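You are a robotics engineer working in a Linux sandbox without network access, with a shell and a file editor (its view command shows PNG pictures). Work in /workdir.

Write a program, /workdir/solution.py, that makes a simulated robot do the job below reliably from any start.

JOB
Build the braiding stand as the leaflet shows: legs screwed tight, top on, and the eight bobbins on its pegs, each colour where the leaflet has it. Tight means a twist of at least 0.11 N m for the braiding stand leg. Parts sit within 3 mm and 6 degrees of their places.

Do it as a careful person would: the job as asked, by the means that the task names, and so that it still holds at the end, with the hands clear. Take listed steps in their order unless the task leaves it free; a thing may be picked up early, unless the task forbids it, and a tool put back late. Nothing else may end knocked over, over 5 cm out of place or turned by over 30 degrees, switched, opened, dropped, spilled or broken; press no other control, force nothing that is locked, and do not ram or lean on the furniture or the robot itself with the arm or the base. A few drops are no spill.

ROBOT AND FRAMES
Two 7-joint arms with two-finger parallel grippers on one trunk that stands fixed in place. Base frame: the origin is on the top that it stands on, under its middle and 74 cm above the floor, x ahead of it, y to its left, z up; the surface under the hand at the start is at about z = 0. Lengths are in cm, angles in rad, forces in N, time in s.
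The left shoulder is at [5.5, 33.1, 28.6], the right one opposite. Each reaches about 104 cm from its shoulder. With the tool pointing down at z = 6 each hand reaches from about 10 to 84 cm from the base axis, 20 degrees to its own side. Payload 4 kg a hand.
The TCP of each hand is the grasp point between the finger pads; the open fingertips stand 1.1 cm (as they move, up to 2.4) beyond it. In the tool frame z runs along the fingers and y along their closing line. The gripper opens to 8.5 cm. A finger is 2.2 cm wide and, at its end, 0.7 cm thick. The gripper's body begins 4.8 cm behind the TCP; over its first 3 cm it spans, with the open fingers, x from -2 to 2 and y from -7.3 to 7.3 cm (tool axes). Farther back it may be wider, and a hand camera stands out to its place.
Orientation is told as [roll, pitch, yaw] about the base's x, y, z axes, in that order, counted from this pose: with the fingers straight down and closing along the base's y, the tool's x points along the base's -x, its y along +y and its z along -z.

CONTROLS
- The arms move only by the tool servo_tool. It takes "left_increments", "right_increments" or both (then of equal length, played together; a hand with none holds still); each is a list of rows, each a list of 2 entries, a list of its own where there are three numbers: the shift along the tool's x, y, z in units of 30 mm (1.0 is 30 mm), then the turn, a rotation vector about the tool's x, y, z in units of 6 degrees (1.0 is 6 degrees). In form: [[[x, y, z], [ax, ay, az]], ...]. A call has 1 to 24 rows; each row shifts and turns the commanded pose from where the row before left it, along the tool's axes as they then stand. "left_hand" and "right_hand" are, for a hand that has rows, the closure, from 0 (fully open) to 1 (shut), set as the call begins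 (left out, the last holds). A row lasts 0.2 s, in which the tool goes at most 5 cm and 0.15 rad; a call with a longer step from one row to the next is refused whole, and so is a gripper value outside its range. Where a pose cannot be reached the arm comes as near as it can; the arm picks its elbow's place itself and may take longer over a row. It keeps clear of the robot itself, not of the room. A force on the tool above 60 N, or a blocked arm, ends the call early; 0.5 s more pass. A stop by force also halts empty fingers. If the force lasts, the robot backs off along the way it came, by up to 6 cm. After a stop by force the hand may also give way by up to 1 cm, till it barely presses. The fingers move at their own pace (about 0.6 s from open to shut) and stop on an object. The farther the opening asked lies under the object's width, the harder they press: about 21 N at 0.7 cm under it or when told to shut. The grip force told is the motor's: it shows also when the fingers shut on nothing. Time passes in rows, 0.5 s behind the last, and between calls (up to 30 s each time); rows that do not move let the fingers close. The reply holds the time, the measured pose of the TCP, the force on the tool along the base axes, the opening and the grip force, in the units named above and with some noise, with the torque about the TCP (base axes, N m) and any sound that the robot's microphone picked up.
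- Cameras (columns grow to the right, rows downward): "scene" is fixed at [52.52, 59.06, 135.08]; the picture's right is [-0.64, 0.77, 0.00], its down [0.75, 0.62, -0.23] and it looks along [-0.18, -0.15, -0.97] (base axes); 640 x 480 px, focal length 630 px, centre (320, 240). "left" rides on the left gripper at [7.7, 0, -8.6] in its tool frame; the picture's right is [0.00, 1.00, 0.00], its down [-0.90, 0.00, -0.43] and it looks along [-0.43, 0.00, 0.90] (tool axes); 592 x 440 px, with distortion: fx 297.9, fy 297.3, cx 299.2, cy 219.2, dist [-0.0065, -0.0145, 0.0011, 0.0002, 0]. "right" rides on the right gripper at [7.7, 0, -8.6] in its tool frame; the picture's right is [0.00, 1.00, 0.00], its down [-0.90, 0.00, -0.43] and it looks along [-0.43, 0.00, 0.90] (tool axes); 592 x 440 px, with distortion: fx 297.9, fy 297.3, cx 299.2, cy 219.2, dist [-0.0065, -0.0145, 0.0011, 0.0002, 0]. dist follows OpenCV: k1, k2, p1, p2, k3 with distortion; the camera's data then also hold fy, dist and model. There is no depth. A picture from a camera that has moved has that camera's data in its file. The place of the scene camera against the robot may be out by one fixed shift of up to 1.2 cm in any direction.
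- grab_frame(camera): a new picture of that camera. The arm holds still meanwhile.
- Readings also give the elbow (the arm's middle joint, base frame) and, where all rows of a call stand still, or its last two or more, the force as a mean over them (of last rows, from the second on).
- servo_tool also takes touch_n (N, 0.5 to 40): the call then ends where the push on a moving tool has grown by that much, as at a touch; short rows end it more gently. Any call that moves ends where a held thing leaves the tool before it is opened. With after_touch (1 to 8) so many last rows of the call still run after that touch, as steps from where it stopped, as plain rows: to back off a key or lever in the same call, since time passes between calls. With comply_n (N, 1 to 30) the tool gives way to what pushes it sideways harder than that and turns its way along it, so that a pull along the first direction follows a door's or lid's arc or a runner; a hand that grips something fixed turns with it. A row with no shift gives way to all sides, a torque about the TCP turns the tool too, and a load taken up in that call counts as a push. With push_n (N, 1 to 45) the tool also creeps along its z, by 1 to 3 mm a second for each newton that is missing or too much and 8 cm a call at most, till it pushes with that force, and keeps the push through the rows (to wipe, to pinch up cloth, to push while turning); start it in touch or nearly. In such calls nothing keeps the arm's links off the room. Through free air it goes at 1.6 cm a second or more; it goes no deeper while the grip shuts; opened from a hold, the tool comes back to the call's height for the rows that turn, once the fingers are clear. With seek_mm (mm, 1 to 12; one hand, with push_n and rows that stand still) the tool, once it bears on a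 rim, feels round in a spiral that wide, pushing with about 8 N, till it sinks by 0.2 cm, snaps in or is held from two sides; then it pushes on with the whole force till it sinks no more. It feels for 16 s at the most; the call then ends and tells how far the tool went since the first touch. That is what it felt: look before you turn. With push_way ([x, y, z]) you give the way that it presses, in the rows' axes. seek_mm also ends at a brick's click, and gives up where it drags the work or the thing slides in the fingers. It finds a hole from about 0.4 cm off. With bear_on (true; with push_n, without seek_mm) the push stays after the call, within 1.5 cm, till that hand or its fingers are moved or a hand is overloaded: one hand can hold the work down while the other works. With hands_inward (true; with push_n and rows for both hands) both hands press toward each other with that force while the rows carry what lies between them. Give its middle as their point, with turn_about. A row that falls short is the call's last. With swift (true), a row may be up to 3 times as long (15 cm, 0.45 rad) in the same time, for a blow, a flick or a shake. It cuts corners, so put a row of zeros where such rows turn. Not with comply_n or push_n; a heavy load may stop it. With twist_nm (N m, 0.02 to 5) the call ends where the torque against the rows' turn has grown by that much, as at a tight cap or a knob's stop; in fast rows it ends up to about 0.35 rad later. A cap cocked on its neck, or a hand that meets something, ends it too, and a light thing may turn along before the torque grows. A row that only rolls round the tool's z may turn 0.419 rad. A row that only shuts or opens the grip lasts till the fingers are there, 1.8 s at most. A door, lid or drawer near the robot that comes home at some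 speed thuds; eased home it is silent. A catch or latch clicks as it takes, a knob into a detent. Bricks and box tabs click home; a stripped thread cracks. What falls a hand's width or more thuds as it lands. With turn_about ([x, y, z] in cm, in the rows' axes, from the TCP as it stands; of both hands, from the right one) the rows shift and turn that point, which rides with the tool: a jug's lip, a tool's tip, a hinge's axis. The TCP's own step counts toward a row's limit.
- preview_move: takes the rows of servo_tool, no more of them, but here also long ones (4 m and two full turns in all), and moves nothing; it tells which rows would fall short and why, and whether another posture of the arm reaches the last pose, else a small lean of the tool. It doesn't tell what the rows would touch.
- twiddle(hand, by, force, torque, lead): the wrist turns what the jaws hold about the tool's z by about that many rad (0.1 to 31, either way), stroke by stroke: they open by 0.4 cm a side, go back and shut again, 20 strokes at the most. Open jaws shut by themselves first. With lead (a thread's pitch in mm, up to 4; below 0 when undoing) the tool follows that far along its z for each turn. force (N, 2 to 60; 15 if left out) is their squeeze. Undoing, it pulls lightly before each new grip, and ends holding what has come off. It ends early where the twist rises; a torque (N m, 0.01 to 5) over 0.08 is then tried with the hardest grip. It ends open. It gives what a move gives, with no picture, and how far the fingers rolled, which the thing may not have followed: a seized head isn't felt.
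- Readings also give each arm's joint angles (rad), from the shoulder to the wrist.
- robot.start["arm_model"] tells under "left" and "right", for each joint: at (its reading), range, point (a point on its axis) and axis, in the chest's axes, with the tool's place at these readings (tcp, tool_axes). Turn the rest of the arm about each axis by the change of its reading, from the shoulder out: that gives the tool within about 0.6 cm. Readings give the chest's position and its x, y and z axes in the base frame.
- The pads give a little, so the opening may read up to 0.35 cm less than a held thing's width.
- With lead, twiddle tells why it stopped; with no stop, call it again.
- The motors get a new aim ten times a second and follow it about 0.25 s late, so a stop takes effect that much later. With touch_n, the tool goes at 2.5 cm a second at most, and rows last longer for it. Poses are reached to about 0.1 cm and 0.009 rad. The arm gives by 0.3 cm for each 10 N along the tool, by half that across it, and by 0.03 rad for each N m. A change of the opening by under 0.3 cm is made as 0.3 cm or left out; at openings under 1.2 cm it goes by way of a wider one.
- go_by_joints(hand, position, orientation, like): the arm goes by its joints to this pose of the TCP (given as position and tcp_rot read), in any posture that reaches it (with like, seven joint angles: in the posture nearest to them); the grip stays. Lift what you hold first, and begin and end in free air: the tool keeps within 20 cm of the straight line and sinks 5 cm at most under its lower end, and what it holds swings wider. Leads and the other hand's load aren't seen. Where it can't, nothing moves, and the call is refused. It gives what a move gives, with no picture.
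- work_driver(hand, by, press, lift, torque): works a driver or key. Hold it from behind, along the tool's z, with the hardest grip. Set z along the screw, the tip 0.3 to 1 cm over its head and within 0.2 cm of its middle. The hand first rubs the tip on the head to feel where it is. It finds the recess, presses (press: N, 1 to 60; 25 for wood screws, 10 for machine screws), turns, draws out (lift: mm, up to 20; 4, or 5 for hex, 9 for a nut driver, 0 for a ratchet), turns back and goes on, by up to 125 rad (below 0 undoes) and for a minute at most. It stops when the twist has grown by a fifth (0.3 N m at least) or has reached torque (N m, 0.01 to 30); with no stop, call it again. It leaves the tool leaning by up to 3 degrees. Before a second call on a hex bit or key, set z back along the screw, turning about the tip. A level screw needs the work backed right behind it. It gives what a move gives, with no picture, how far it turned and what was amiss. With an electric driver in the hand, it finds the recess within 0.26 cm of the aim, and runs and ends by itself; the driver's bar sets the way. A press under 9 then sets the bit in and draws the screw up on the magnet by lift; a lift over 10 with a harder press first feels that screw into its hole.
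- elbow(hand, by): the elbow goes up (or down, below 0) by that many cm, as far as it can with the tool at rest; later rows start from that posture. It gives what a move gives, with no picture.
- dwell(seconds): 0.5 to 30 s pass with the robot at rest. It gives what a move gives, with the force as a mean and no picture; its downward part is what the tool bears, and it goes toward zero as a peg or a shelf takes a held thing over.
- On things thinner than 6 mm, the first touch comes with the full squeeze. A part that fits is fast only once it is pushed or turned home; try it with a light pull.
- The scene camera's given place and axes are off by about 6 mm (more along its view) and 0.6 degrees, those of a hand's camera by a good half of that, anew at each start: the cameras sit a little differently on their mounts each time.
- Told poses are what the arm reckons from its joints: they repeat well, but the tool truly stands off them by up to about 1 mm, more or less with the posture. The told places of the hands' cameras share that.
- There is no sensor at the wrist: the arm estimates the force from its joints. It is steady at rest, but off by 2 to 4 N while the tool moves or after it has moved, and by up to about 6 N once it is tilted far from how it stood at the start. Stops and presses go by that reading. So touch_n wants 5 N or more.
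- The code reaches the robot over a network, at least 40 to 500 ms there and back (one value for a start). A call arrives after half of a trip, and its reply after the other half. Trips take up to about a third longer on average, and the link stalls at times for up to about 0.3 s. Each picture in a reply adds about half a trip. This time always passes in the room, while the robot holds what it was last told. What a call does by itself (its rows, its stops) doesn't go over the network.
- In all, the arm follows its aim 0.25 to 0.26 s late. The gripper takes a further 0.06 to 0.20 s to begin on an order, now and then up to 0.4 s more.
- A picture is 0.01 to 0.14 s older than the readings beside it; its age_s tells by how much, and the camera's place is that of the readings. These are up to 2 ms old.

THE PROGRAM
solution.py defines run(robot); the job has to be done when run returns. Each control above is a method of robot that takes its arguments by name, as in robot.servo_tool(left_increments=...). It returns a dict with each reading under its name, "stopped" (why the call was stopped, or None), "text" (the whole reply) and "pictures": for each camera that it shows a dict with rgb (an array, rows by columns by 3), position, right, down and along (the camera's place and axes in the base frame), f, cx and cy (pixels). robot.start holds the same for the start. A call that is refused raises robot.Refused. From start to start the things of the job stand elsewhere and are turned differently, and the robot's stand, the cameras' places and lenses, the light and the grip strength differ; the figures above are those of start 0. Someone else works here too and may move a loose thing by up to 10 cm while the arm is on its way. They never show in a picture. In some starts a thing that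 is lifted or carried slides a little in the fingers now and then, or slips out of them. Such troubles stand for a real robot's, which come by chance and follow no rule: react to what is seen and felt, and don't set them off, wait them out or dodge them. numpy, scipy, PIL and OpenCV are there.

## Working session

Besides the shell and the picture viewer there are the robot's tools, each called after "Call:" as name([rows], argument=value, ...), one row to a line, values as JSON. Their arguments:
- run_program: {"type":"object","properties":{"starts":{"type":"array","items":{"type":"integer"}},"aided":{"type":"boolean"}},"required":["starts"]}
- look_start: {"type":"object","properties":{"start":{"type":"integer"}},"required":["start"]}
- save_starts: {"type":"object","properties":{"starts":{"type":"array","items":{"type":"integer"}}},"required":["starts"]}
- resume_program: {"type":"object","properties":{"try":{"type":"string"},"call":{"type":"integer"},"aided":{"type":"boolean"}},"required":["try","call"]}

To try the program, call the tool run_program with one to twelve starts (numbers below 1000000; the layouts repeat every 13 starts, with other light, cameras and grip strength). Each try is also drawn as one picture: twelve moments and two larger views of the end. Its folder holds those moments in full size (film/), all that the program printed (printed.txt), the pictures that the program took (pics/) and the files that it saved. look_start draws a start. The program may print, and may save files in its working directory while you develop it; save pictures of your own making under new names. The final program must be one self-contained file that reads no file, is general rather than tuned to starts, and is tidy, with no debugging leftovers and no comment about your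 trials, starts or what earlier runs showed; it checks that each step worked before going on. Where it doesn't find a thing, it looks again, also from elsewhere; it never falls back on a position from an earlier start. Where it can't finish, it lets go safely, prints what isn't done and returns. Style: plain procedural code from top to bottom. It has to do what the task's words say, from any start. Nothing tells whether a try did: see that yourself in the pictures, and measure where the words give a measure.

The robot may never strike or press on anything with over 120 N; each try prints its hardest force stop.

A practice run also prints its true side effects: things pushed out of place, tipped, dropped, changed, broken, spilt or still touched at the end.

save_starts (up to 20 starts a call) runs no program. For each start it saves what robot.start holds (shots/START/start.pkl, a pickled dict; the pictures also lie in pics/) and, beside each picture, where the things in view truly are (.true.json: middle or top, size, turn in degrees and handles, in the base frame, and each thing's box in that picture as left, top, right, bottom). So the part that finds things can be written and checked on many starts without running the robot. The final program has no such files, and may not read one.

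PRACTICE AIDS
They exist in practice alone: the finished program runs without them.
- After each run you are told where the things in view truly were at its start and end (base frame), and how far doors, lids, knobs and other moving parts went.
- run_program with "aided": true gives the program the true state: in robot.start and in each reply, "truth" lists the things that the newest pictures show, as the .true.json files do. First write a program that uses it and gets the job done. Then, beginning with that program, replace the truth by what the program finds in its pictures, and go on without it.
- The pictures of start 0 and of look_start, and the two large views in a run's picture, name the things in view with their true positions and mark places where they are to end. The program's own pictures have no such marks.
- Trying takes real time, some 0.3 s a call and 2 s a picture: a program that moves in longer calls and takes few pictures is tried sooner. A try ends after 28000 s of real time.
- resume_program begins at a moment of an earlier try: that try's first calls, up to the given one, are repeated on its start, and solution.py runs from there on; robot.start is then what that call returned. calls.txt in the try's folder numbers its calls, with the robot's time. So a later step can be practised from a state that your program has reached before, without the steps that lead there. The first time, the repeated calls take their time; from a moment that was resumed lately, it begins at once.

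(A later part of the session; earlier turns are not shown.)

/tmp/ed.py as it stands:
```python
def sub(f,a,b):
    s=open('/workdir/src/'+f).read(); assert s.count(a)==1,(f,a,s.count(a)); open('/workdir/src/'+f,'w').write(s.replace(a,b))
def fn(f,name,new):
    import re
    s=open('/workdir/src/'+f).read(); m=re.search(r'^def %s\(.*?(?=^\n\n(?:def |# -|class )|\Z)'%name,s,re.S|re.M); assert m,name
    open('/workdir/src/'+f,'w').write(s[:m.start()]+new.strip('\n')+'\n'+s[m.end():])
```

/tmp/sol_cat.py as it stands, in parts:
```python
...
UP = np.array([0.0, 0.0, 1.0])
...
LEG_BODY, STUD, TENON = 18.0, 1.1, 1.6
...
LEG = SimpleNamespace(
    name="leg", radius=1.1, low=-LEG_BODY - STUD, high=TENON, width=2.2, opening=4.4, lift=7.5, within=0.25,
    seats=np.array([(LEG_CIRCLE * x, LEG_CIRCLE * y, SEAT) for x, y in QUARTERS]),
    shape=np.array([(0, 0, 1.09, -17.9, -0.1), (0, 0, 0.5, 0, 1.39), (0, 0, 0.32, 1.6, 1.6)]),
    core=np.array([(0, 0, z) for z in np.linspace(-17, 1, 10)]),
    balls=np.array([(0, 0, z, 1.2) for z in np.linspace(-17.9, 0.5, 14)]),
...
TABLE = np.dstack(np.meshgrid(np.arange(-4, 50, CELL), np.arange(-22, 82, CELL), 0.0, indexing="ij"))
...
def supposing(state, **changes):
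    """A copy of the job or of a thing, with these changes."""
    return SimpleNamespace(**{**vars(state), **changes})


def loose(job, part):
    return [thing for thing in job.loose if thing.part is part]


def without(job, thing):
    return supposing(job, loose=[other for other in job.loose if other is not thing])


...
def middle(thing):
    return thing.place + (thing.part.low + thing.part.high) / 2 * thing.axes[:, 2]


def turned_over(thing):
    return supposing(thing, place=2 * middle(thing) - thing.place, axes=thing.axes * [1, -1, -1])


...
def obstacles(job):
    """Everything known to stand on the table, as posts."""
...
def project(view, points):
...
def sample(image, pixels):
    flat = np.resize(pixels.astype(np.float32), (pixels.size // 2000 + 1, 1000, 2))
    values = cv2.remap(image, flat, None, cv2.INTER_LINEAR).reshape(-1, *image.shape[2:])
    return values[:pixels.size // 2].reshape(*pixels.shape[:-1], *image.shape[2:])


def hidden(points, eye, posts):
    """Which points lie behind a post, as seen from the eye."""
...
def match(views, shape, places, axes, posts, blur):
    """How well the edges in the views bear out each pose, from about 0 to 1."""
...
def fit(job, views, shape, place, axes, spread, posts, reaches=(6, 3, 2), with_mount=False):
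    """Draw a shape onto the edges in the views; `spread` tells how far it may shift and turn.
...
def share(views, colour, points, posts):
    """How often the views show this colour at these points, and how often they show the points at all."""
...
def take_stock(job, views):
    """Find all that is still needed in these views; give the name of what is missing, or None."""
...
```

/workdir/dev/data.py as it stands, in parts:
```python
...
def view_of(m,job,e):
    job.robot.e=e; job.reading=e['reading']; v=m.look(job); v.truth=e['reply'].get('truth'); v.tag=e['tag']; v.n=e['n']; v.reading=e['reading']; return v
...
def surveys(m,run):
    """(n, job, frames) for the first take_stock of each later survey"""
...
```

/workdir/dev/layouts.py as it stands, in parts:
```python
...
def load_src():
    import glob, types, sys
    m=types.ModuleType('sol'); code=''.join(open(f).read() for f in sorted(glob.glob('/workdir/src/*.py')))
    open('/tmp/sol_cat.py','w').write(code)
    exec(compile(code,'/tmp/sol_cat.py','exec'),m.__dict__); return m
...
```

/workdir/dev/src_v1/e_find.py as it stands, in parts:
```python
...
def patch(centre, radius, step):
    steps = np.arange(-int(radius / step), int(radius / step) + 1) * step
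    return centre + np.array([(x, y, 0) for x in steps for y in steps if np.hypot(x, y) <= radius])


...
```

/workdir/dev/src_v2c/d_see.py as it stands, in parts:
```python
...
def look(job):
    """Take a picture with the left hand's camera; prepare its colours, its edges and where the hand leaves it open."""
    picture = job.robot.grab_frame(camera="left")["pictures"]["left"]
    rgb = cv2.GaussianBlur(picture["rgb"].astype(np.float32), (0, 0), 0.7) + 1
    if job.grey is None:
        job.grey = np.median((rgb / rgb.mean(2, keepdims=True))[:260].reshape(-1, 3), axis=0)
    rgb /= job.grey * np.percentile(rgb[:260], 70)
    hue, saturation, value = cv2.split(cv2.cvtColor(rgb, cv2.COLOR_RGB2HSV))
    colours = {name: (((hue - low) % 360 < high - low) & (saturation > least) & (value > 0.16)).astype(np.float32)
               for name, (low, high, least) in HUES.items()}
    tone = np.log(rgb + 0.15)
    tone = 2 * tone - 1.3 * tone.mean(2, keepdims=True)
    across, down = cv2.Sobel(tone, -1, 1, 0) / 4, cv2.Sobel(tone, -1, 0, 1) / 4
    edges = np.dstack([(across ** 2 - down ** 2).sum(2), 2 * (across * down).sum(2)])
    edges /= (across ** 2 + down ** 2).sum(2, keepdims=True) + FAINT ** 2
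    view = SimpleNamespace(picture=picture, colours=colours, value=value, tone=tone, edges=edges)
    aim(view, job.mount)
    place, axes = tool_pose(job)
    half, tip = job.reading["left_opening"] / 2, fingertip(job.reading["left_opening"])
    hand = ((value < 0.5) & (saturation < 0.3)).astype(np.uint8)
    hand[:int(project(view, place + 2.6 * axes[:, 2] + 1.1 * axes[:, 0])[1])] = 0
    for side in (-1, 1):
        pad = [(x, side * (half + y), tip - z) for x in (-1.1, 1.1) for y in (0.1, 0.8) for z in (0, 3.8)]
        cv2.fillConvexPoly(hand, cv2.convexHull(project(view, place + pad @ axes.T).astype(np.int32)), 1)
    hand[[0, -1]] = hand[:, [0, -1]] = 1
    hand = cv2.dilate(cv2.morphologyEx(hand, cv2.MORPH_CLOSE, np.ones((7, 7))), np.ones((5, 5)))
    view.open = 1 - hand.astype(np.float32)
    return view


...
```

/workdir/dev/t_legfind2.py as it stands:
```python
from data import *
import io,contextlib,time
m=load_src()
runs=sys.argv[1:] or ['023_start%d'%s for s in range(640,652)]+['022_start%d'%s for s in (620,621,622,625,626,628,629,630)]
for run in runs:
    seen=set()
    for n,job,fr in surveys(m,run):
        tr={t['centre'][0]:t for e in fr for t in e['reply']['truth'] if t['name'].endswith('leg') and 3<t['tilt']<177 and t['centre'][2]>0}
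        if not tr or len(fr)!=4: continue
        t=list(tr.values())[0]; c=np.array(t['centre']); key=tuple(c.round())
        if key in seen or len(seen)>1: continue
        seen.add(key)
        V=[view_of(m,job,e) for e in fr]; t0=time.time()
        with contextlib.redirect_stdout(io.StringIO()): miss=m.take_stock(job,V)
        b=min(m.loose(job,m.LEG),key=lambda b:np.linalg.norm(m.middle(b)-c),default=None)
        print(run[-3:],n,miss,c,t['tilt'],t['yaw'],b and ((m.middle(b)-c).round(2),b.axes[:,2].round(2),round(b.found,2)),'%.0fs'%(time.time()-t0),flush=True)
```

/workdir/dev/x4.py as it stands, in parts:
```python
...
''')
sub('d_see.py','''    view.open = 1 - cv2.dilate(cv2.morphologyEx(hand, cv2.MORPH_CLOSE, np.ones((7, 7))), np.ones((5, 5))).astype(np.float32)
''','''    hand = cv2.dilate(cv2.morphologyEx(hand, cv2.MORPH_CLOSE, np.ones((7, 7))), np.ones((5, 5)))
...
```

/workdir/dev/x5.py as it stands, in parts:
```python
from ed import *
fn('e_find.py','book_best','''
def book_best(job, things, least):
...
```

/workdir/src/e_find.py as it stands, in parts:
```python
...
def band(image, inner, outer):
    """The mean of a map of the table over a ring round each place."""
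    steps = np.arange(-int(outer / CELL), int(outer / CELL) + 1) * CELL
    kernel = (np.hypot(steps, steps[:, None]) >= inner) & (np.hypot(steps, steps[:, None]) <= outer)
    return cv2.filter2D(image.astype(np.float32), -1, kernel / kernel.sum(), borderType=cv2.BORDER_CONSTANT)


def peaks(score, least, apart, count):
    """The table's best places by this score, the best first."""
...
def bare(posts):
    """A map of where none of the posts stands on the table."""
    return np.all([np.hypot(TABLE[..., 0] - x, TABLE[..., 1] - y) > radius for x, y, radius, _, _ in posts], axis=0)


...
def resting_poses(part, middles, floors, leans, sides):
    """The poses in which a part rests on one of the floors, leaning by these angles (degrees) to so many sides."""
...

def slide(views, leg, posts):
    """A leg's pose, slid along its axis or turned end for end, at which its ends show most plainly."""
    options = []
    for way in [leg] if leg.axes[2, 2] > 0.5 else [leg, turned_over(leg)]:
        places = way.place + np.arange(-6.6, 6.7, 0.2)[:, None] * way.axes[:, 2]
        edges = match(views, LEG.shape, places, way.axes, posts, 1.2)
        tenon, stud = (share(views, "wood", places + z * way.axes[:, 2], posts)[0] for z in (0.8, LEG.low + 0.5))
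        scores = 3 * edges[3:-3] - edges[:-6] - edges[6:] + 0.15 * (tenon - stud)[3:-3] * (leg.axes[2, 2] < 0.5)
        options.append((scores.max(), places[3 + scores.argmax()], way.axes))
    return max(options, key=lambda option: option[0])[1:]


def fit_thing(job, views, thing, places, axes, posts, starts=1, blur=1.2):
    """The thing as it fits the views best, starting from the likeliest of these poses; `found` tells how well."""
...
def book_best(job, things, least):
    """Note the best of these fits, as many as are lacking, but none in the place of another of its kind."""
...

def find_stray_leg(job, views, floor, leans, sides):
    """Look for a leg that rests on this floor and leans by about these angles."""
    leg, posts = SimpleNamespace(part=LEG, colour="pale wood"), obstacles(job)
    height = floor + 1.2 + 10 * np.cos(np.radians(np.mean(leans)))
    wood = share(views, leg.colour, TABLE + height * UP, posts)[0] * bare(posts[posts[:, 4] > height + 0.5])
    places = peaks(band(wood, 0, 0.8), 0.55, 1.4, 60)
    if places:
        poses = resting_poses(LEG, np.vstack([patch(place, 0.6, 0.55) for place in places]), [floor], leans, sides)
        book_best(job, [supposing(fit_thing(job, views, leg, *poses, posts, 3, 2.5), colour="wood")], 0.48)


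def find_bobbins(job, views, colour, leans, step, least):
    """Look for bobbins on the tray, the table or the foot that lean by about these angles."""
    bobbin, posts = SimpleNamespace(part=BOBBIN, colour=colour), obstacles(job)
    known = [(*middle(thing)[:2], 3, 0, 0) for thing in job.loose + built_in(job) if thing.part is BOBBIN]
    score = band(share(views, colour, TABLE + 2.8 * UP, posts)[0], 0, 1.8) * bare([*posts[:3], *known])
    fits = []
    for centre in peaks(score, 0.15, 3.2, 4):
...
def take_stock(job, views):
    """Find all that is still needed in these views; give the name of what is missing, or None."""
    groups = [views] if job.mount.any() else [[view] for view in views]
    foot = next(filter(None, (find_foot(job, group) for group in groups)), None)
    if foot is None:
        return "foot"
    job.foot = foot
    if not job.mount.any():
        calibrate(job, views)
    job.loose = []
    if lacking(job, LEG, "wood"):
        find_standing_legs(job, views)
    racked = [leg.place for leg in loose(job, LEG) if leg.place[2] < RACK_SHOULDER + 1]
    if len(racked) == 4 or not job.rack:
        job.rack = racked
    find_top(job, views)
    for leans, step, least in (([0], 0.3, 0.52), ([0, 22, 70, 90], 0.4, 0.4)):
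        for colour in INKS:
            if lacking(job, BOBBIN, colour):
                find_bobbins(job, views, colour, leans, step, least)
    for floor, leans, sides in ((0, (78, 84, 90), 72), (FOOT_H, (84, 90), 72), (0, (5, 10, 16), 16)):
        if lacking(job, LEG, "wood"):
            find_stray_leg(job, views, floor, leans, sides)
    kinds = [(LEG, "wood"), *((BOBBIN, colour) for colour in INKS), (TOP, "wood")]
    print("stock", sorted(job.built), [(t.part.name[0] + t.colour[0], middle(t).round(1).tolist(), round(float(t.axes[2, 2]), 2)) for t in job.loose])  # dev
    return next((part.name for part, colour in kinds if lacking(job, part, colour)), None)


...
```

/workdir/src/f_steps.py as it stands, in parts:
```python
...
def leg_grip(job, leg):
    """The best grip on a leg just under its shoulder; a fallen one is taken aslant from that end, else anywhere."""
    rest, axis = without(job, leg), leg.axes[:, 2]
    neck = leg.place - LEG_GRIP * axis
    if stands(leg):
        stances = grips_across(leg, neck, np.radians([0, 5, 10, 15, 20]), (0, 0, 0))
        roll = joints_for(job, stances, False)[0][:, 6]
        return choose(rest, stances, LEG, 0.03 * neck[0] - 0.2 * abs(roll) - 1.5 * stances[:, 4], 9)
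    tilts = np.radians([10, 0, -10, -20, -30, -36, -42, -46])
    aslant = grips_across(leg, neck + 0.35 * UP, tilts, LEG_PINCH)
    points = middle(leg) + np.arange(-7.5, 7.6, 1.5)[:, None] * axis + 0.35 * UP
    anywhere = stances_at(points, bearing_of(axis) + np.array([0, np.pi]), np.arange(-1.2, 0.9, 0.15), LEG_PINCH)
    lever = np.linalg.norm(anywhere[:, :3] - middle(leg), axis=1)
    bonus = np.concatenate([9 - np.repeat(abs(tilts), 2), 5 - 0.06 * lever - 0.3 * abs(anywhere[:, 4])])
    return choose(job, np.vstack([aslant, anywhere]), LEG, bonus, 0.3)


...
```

```bash
cd /workdir/dev; cat > t_ends.py <<'EOF'
from data import *
import io,contextlib,time
m=load_src()
runs=sys.argv[1:]
for run in runs:
    seen=set()
    for n,job,fr in surveys(m,run):
        tr={t['centre'][0]:t for e in fr for t in e['reply']['truth'] if t['name'].endswith('leg') and 60<t['tilt']<177 and t['centre'][2]>0}
        if not tr or len(fr)!=4: continue
        t=list(tr.values())[0]; c=np.array(t['centre']); key=tuple(c.round())
        if key in seen or len(seen)>1: continue
        seen.add(key)
        V=[view_of(m,job,e) for e in fr]; t0=time.time()
        with contextlib.redirect_stdout(io.StringIO()): miss=m.take_stock(job,V)
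        b=min(m.loose(job,m.LEG),key=lambda b:np.linalg.norm(m.middle(b)-c),default=None)
        posts=m.obstacles(m.without(job,b)); out=[]
        o=m.supposing(b,place=b.place-18*b.axes[:,2],axes=b.axes*[1,-1,-1])
        for w in sorted((b,o),key=lambda w:np.linalg.norm(m.middle(w)-c)):
            f=m.fit(job,V,m.LEG.shape,w.place,w.axes,m.LEG.toppled,posts,(3,2))
            pts=f.place+np.array([0.4,0.8,1.3,-18.4,-18.8,-19.3])[:,None]*f.axes[:,2]
            val=0;s=0
            for v in V:
                px=m.project(v,pts); k=m.sample(v.open,px)*~m.hidden(pts,v.place,posts); val=val+k*m.sample(v.value,px); s=s+k
            out.append('%s f=%.3f m=%.3f pale %s val %s'%('*' if w is b else ' ',f.found,m.match(V,m.LEG.shape,f.place[None],f.axes,posts,1.0)[0],m.share(V,'pale wood',pts,posts)[0].round(1),(val/(s+1e-6)).round(2)))
        print(run[-3:],n,out[0],'|',out[1][:18],flush=True)
EOF
export OMP_NUM_THREADS=1; (python t_ends.py 023_start64{1,2,4,6,7,9} 023_start650 > /tmp/a.txt 2>&1 &) ; python t_ends.py  023_start651 022_start62{0,1,2,5,6,8,9} 022_start630 > /tmp/b.txt 2>&1; sleep 10; cat /tmp/a.txt /tmp/b.txt
```

```text
641 204   f=0.778 m=0.556 pale [1.  1.  1.  1.  1.  0.4] val [1.23 1.27 1.3  0.79 0.63 0.68] | * f=0.734 m=0.566 
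641 235 * f=0.831 m=0.613 pale [1.  1.  1.  1.  0.6 0.1] val [1.16 1.24 1.16 0.82 0.72 1.02] |   f=0.703 m=0.559 
642 139   f=0.837 m=0.619 pale [1. 1. 1. 1. 1. 0.] val [1.15 1.16 1.09 0.82 0.67 0.69] | * f=0.782 m=0.627 
642 232 * f=0.814 m=0.625 pale [1.  1.  1.  1.  1.  0.6] val [1.14 1.18 1.21 0.76 0.74 0.74] |   f=0.769 m=0.614 
644 141 * f=0.842 m=0.547 pale [1. 1. 1. 0. 0. 0.] val [1.21 1.26 1.21 0.   0.   0.  ] |   f=0.883 m=0.620 
646 107 * f=0.791 m=0.581 pale [1.  1.  1.  1.  1.  0.4] val [1.19 1.22 1.18 0.75 0.87 0.62] |   f=0.712 m=0.549 
646 139 * f=0.783 m=0.643 pale [1.  1.  1.  1.  1.  0.1] val [1.27 1.29 1.32 0.72 0.78 0.76] |   f=0.691 m=0.581 
647 137 * f=0.769 m=0.599 pale [1.  1.  1.  0.7 0.7 0. ] val [1.16 1.15 1.07 0.8  0.75 0.  ] |   f=0.761 m=0.618 
649 112 * f=0.860 m=0.670 pale [1. 1. 1. 1. 0. 0.] val [1.18 1.2  1.04 0.78 0.   0.  ] |   f=0.848 m=0.674 
650 151 * f=0.824 m=0.651 pale [1.  1.  1.  1.  0.7 0. ] val [0.89 0.85 0.83 0.67 0.77 0.94] |   f=0.723 m=0.606 
650 180 * f=0.787 m=0.587 pale [1.  1.  1.  1.  1.  0.1] val [1.23 1.26 1.28 0.73 0.59 0.8 ] |   f=0.694 m=0.545 
651 201 * f=0.889 m=0.750 pale [1. 1. 1. 0. 0. 0.] val [1.13 1.15 1.16 0.   0.   0.  ] |   f=0.888 m=0.768 
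620 124 * f=0.777 m=0.591 pale [1.  1.  1.  0.5 0.5 0. ] val [0.96 0.87 0.84 0.72 0.86 0.81] |   f=0.686 m=0.544 
621 57 * f=0.712 m=0.555 pale [1.  1.  1.  1.  1.  0.2] val [1.29 1.33 1.32 0.71 0.7  0.74] |   f=0.667 m=0.532 
621 223 * f=0.716 m=0.542 pale [1.  1.  1.  1.  1.  0.3] val [1.32 1.33 1.33 0.68 0.61 0.64] |   f=0.682 m=0.532 
622 91 * f=0.887 m=0.705 pale [1. 1. 1. 1. 1. 1.] val [1.02 1.09 1.12 0.75 0.78 0.56] |   f=0.830 m=0.681 
625 55 * f=0.886 m=0.657 pale [1.  1.  1.  1.  0.7 0. ] val [1.03 1.   0.91 0.77 0.77 0.94] |   f=0.751 m=0.584 
626 154 * f=0.825 m=0.665 pale [1. 1. 1. 1. 1. 0.] val [1.23 1.21 1.22 0.52 0.65 0.88] |   f=0.733 m=0.620 
628 154 * f=0.869 m=0.665 pale [1.  1.  1.  0.9 0.6 0. ] val [1.05 1.05 1.02 0.7  0.71 0.83] |   f=0.781 m=0.625 
629 91 * f=0.836 m=0.642 pale [1. 1. 1. 1. 1. 0.] val [1.13 1.11 1.04 0.66 0.69 0.93] |   f=0.737 m=0.607 
630 91 * f=0.789 m=0.585 pale [1.  1.  1.  1.  1.  0.5] val [1.2  1.24 1.23 0.86 0.72 0.78] |   f=0.723 m=0.550 
630 116 * f=0.795 m=0.600 pale [1.  1.  1.  1.  1.  0.3] val [1.26 1.31 1.29 0.93 0.63 0.7 ] |   f=0.736 m=0.602 
```

```bash
cd /workdir/dev; cat > x6.py <<'EOF'
from ed import *
fn('e_find.py','slide','''
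def slide(views, leg, posts):
    """A leg's pose, slid along its axis or turned end for end, at which its ends show most plainly."""
    options = []
    for way in [leg] if leg.axes[2, 2] > 0.5 else [leg, turned_over(leg)]:
        places = way.place + np.arange(-6.6, 6.7, 0.2)[:, None] * way.axes[:, 2]
        edges = match(views, LEG.shape, places, way.axes, posts, 1.2)
        scores = 3 * edges[3:-3] - edges[:-6] - edges[6:]
        options.append((scores.max(), places[3 + scores.argmax()], way.axes))
    return max(options, key=lambda option: option[0])[1:]
''')
fn('e_find.py','find_stray_leg','''
def find_stray_leg(job, views, floor, leans, sides):
    """Look for a leg that rests on this floor and leans by about these angles. Its stud is darker than its tenon."""
    leg, posts = SimpleNamespace(part=LEG, colour="pale wood"), obstacles(job)
    height = floor + 1.2 + 10 * np.cos(np.radians(np.mean(leans)))
    wood = share(views, leg.colour, TABLE + height * UP, posts)[0] * bare(posts[posts[:, 4] > height + 0.5])
    places = peaks(band(wood, 0, 0.8), 0.55, 1.4, 60)
    if not places:
        return
    poses = resting_poses(LEG, np.vstack([patch(place, 0.6, 0.55) for place in places]), [floor], leans, sides)
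    leg = supposing(fit_thing(job, views, leg, *poses, posts, 3, 2.5), colour="wood")
    light, sight = share(views, "light", leg.place + np.outer([0.7, -LEG_BODY - 0.7], leg.axes[:, 2]), posts)
    tenon, stud = np.where(sight > 0.5, light, 0.9)
    if tenon < stud and leg.axes[2, 2] < 0.5:
        leg.place, leg.axes = leg.place - LEG_BODY * leg.axes[:, 2], leg.axes * [1, -1, -1]
    book_best(job, [leg], 0.48)
''')
sub('d_see.py','''    tone = np.log(rgb + 0.15)
''','''    colours["light"] = value
    tone = np.log(rgb + 0.15)
''')
sub('d_see.py','colours=colours, value=value, tone=tone','colours=colours, tone=tone')
sub('e_find.py','(0, (5, 10, 16), 16)','(0, (5, 10, 16, 24), 16)')
EOF
python x6.py; grep -n "\.value" ../src/*.py; export OMP_NUM_THREADS=1; (python t_legfind2.py 023_start64{0,1,2,3,4,5,6,7,8,9} > /tmp/a.txt 2>&1 &) ; python t_legfind2.py 023_start650 023_start651 022_start62{0,1,2,5,6,8,9} 022_start630 > /tmp/b.txt 2>&1; sleep 20; cat /tmp/a.txt /tmp/b.txt | sed 's/array//g; s/np.float64//g'
```

```text
../src/e_find.py:306:        likeness = tints @ np.array(list(INKS.values())).T / np.linalg.norm(tints, axis=1, keepdims=True)
640 180 None [12.4 18.5 12.6] 17 120.0 (([ 0.01, -0.07,  0.14]), ([ 0.18, -0.23,  0.96]), (0.77)) 10s
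640 270 None [12.5 18.5 12.5] 17 127.0 (([-0.05, -0.07, -0.  ]), ([ 0.19, -0.23,  0.95]), (0.78)) 8s
641 169 None [15.6 28.8  9.2] 28 151.0 (([ 0.01, -0.02,  0.06]), ([-0.45,  0.15,  0.88]), (0.82)) 8s
641 204 None [26.5  8.   2.7] 90 105.0 (([ 0.04, -0.08, -0.02]), ([ 0.97,  0.25, -0.01]), (0.76)) 4s
642 139 None [12.2 29.5  1.1] 90 -2.0 (([ 0.08, -0.04, -0.03]), ([ 0.02,  1.  , -0.01]), (0.78)) 6s
642 232 None [24.8 17.1  2.7] 80 150.0 (([ 0.06, -0.11,  0.13]), ([0.41, 0.89, 0.19]), (0.82)) 6s
644 141 None [21.7 13.8  1.1] 90 -172.0 (([-0.13, -0.17,  0.9 ]), ([ 0.16, -0.98, -0.14]), (0.69)) 7s
646 107 None [21.6 41.5  3.3] 90 -159.0 (([ 0.04, -0.11,  0.06]), ([-0.35,  0.93, -0.  ]), (0.79)) 6s
646 139 None [35.1 14.2  2.7] 90 90.0 (([-0.02, -0.1 ,  0.14]), ([ 1.  , -0.01, -0.01]), (0.78)) 9s
647 121 None [11.4 25.1  9.5] 25 104.0 (([0.09, 0.08, 0.01]), ([-0.13,  0.4 ,  0.91]), (0.79)) 6s
647 137 None [14.1 29.9  1.1] 90 179.0 (([ 0.08,  0.06, -0.01]), ([ 0.02,  1.  , -0.01]), (0.77)) 6s
649 112 None [11.4 34.8  1.1] 90 19.0 (([0.08, 0.04, 0.06]), ([-0.33,  0.94, -0.  ]), (0.84)) 7s
650 151 None [15.4 25.2  1.1] 90 81.0 (([-0.01,  0.01,  0.05]), ([-0.99,  0.15,  0.  ]), (0.82)) 5s
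650 180 None [30.8 10.7  2.7] 90 -78.0 (([ 0.04, -0.01,  0.07]), ([ 0.98,  0.21, -0.01]), (0.78)) 4s
651 201 None [21.   2.5  1.1] 90 -5.0 (([-0.1, -0.1,  0.1]), ([-0.08, -1.  , -0.  ]), (0.89)) 6s
620 124 None [ 9.2 23.4  1.1] 90 -94.0 (([ 0.19, -0.03,  0.07]), ([-1.  ,  0.07, -0.  ]), (0.69)) 6s
621 57 None [30.  29.4  3.3] 90 120.0 (([-0.03,  0.04,  0.15]), ([ 0.87,  0.5 , -0.02]), (0.71)) 6s
621 223 None [29.6 30.   3.3] 90 122.0 (([-0.01, -0.06,  0.11]), ([ 0.85,  0.53, -0.02]), (0.7)) 5s
622 91 None [15.3 25.6  2.6] 100 109.0 (([-0.05, -0.03,  0.01]), ([-0.91, -0.37, -0.19]), (0.89)) 6s
625 55 None [14.7 22.4  1.1] 90 102.0 (([ 0.11, -0.02, -0.02]), ([-0.98, -0.21,  0.  ]), (0.75)) 9s
626 154 None [39.7 17.5  1.1] 90 -98.0 (([-0.01,  0.  ,  0.11]), ([ 0.99, -0.13,  0.01]), (0.82)) 6s
628 154 None [ 9.2 23.3  1.1] 90 108.0 (([-0.01,  0.03,  0.06]), ([-0.95, -0.32,  0.01]), (0.87)) 4s
629 91 None [19.  21.3  1.1] 90 38.0 (([-0.01, -0.04, -0.  ]), ([-0.62,  0.79, -0.  ]), (0.84)) 4s
630 91 None [32.6 25.3  3.3] 94 4.0 (([ 0.06, -0.  ,  0.07]), ([ 0.21, -0.98, -0.07]), (0.79)) 5s
630 116 None [32.1 24.2  3.2] 93 -158.0 (([ 0.01, -0.01,  0.01]), ([ 0.3 , -0.95, -0.05]), (0.79)) 5s
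```

```bash
cd /workdir/dev; export OMP_NUM_THREADS=1; (timeout 500 python t_mcleg.py 1000 1007 > /tmp/a.txt 2>&1 &) ; timeout 500 python t_mcleg.py 0 24 > /tmp/b.txt 2>&1; cut -c1-200 /tmp/a.txt /tmp/b.txt
```

```text
1000 620 [ 9.2 23.4  1.1] [-1.   0.1  0. ] S nd cannot get at a leg FAIL slack 0.15 0s
1001 622 [15.3 25.6  2.6] [-0.9 -0.4 -0.2] S S nd cannot get at a leg FAIL slack 0.29 0s
1002 625 [14.8 22.4  1.1] [-1.  -0.2  0. ] grip0.4/14.0 leg needs another grip [32. 10.  3.][1.  0.2] grip0.9/1.2 OK slack 0.07 1s
1003 628 [ 9.2 23.3  1.1] [-0.9 -0.3  0. ] grip0.6/15.6 leg needs another grip [31. 10.  3.][0.8 0.6] grip0.9/1.2 OK slack 0.02 1s
1004 629 [19.  21.3  1.1] [-0.6  0.8  0. ] grip0.7/17.3 leg needs another grip [35.  7.  3.][0.8 0.6] grip0.9/1.2 OK slack 0.20 1s
1005 621 [30.  29.4  3.3] [0.9 0.5 0. ] grip-0.2/8.7 leg needs another grip [30.  7.  3.][ 1. -0.] grip0.9/1.2 OK slack 0.08 1s
1006 630 [32.6 25.3  3.3] [ 0.2 -1.  -0.1] grip1.0/1.2 OK slack 0.22 0s
{'FAIL': 2, 'OK': 5}
0 600 [19.8 18.6  2.1] [ 1.  -0.3  0.1] grip0.9/1.2 OK slack 0.15 0s
1 601 [30.3 23.5  2.7] [ 0.8 -0.6 -0.1] grip1.0/1.4 OK slack 0.15 0s
2 602 [29.2 21.   1.1] [ 1. -0.  0.] grip0.8/1.4 OK slack 0.14 0s
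3 603 [23.5 12.   2.2] [-0.1 -1.  -0.1] grip0.9/1.5 OK slack 0.05 0s
4 604 [21.1 20.8  2.2] [ 0.8 -0.6  0.1] grip0.8/1.2 OK slack 0.12 0s
5 605 [24.  24.3  1.1] [ 0.9 -0.5 -0. ] grip0.1/5.8 leg needs another grip [31. 11.  3.][ 1. -0.] grip0.9/1.2 OK slack 0.08 1s
6 606 [29.  18.3  2.8] [ 0.3 -0.9  0.1] grip1.0/1.1 OK slack 0.21 0s
7 607 [32.9 23.   1.1] [ 1. -0.  0.] grip0.8/1.4 OK slack 0.14 0s
8 608 [19.3 20.2  2.1] [ 0.9 -0.5  0.1] grip0.8/1.4 OK slack 0.08 0s
9 609 [16.3 15.2  1.1] [-0.9  0.5 -0. ] grip0.3/6.4 leg needs another grip [32. -1.  3.][ 1. -0.] grip0.8/1.4 OK slack 0.04 1s
10 610 [25.4 15.8  2.7] [ 0.8 -0.5  0. ] grip0.9/1.2 OK slack 0.18 0s
11 611 [24.9 25.2  1.1] [ 1.   0.2 -0. ] grip0.3/11.5 leg needs another grip [31. 11.  3.][ 1. -0.] grip0.9/1.2 OK slack 0.02 1s
12 600 [22.8 17.   2.4] [-0.2 -1.  -0.1] grip0.3/8.7 leg needs another grip [33. 10.  3.][1. 0.] grip0.9/1.2 OK slack 0.07 1s
13 601 [32.1 34.7  3.3] [0.9 0.3 0. ] grip1.0/1.1 OK slack 0.07 0s
14 602 [16.7 29.1  2.7] [-0.3  1.   0.1] S grip0.6/12.5 leg needs another grip [31. 10.  3.][0.9 0.4] grip0.9/1.2 OK slack 0.08 1s
15 603 [12.5 23.3  2.7] [-0.9 -0.5 -0.1] nd cannot get at a leg FAIL slack 0.54 0s
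16 604 [25.2 19.7  2.6] [ 0.6 -0.8  0.1] grip0.9/1.1 OK slack 0.16 0s
17 605 [12.5 26.8  2.4] [-0.8 -0.6 -0.1] grip-0.6/14.3f leg needs another grip [31. 11.  3.][-0.1 -1. ] grip0.9/1.2 OK slack -0.00 1s
18 606 [23.9 26.   1.1] [ 1.  -0.2  0. ] grip0.8/1.4 OK slack 0.16 0s
19 607 [21.9 24.4  1.1] [1.  0.1 0. ] grip0.3/8.5 leg needs another grip [34. 14.  3.][ 1. -0.] grip0.9/1.2 OK slack 0.03 1s
20 608 [22.2 14.1  2.4] [ 0.5 -0.8  0.1] grip0.9/1.1 OK slack 0.22 0s
21 609 [23.7  5.1  2.4] [ 0.6 -0.8  0.1] grip0.8/1.2 OK slack 0.10 0s
22 610 [24.5 25.5  1.1] [1.  0.1 0. ] grip0.4/14.2 leg needs another grip [32. 12.  3.][ 1. -0.] grip0.9/1.2 OK slack 0.06 1s
23 611 [19.6 22.   2.2] [ 0.8 -0.6  0.1] grip0.9/1.2 OK slack 0.12 0s
{'OK': 23, 'FAIL': 1}
```

```bash
cd /workdir; sed -i 's/    rest, axis = without(job, leg), leg.axes\[:, 2\]/    axis = leg.axes[:, 2]/; s/return choose(rest, stances, LEG, 0.03/return choose(without(job, leg), stances, LEG, 0.03/' src/f_steps.py; grep -n "def leg_grip" -A18 src/f_steps.py; python dev/build.py final; wc -l solution.py; awk 'length>120' solution.py; grep -n "dev\|print" solution.py
```

```text
219:def leg_grip(job, leg):
220-    """The best grip on a leg just under its shoulder; a fallen one is taken aslant from that end, else anywhere."""
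221-    axis = leg.axes[:, 2]
222-    neck = leg.place - LEG_GRIP * axis
223-    if stands(leg):
224-        stances = grips_across(leg, neck, np.radians([0, 5, 10, 15, 20]), (0, 0, 0))
225-        roll = joints_for(job, stances, False)[0][:, 6]
226-        return choose(without(job, leg), stances, LEG, 0.03 * neck[0] - 0.2 * abs(roll) - 1.5 * stances[:, 4], 9)
227-    tilts = np.radians([10, 0, -10, -20, -30, -36, -42, -46])
228-    aslant = grips_across(leg, neck + 0.35 * UP, tilts, LEG_PINCH)
229-    points = middle(leg) + np.arange(-7.5, 7.6, 1.5)[:, None] * axis + 0.35 * UP
230-    anywhere = stances_at(points, bearing_of(axis) + np.array([0, np.pi]), np.arange(-1.2, 0.9, 0.15), LEG_PINCH)
231-    lever = np.linalg.norm(anywhere[:, :3] - middle(leg), axis=1)
232-    bonus = np.concatenate([9 - np.repeat(abs(tilts), 2), 5 - 0.06 * lever - 0.3 * abs(anywhere[:, 4])])
233-    return choose(job, np.vstack([aslant, anywhere]), LEG, bonus, 0.3)
234-
235-
236-def lay_stance(job):
237-    """The best stance to lay the held leg across the top, such that it can then be taken by its end."""
1487 lines
unused: []
twice: set()
1487 solution.py
96:# How the leaflet's printed colours differ from the brown that they stand on.
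954:    printed = cv2.morphologyEx(view.colours["wood"].astype(np.uint8), cv2.MORPH_OPEN, np.ones((3, 3)))
955:    contours = cv2.findContours(printed, cv2.RETR_EXTERNAL, cv2.CHAIN_APPROX_NONE)[0]
1455:            print(f"Trouble in {step.__name__}: {trouble}")
1481:        print("The braiding stand is built.")
1483:        print(f"Gave up, since {trouble}. Not done:", ", ".join(f"{step.__name__} {seat}" for step, seat in to_do))
1487:        print("The hand could not be withdrawn:", trouble)
```

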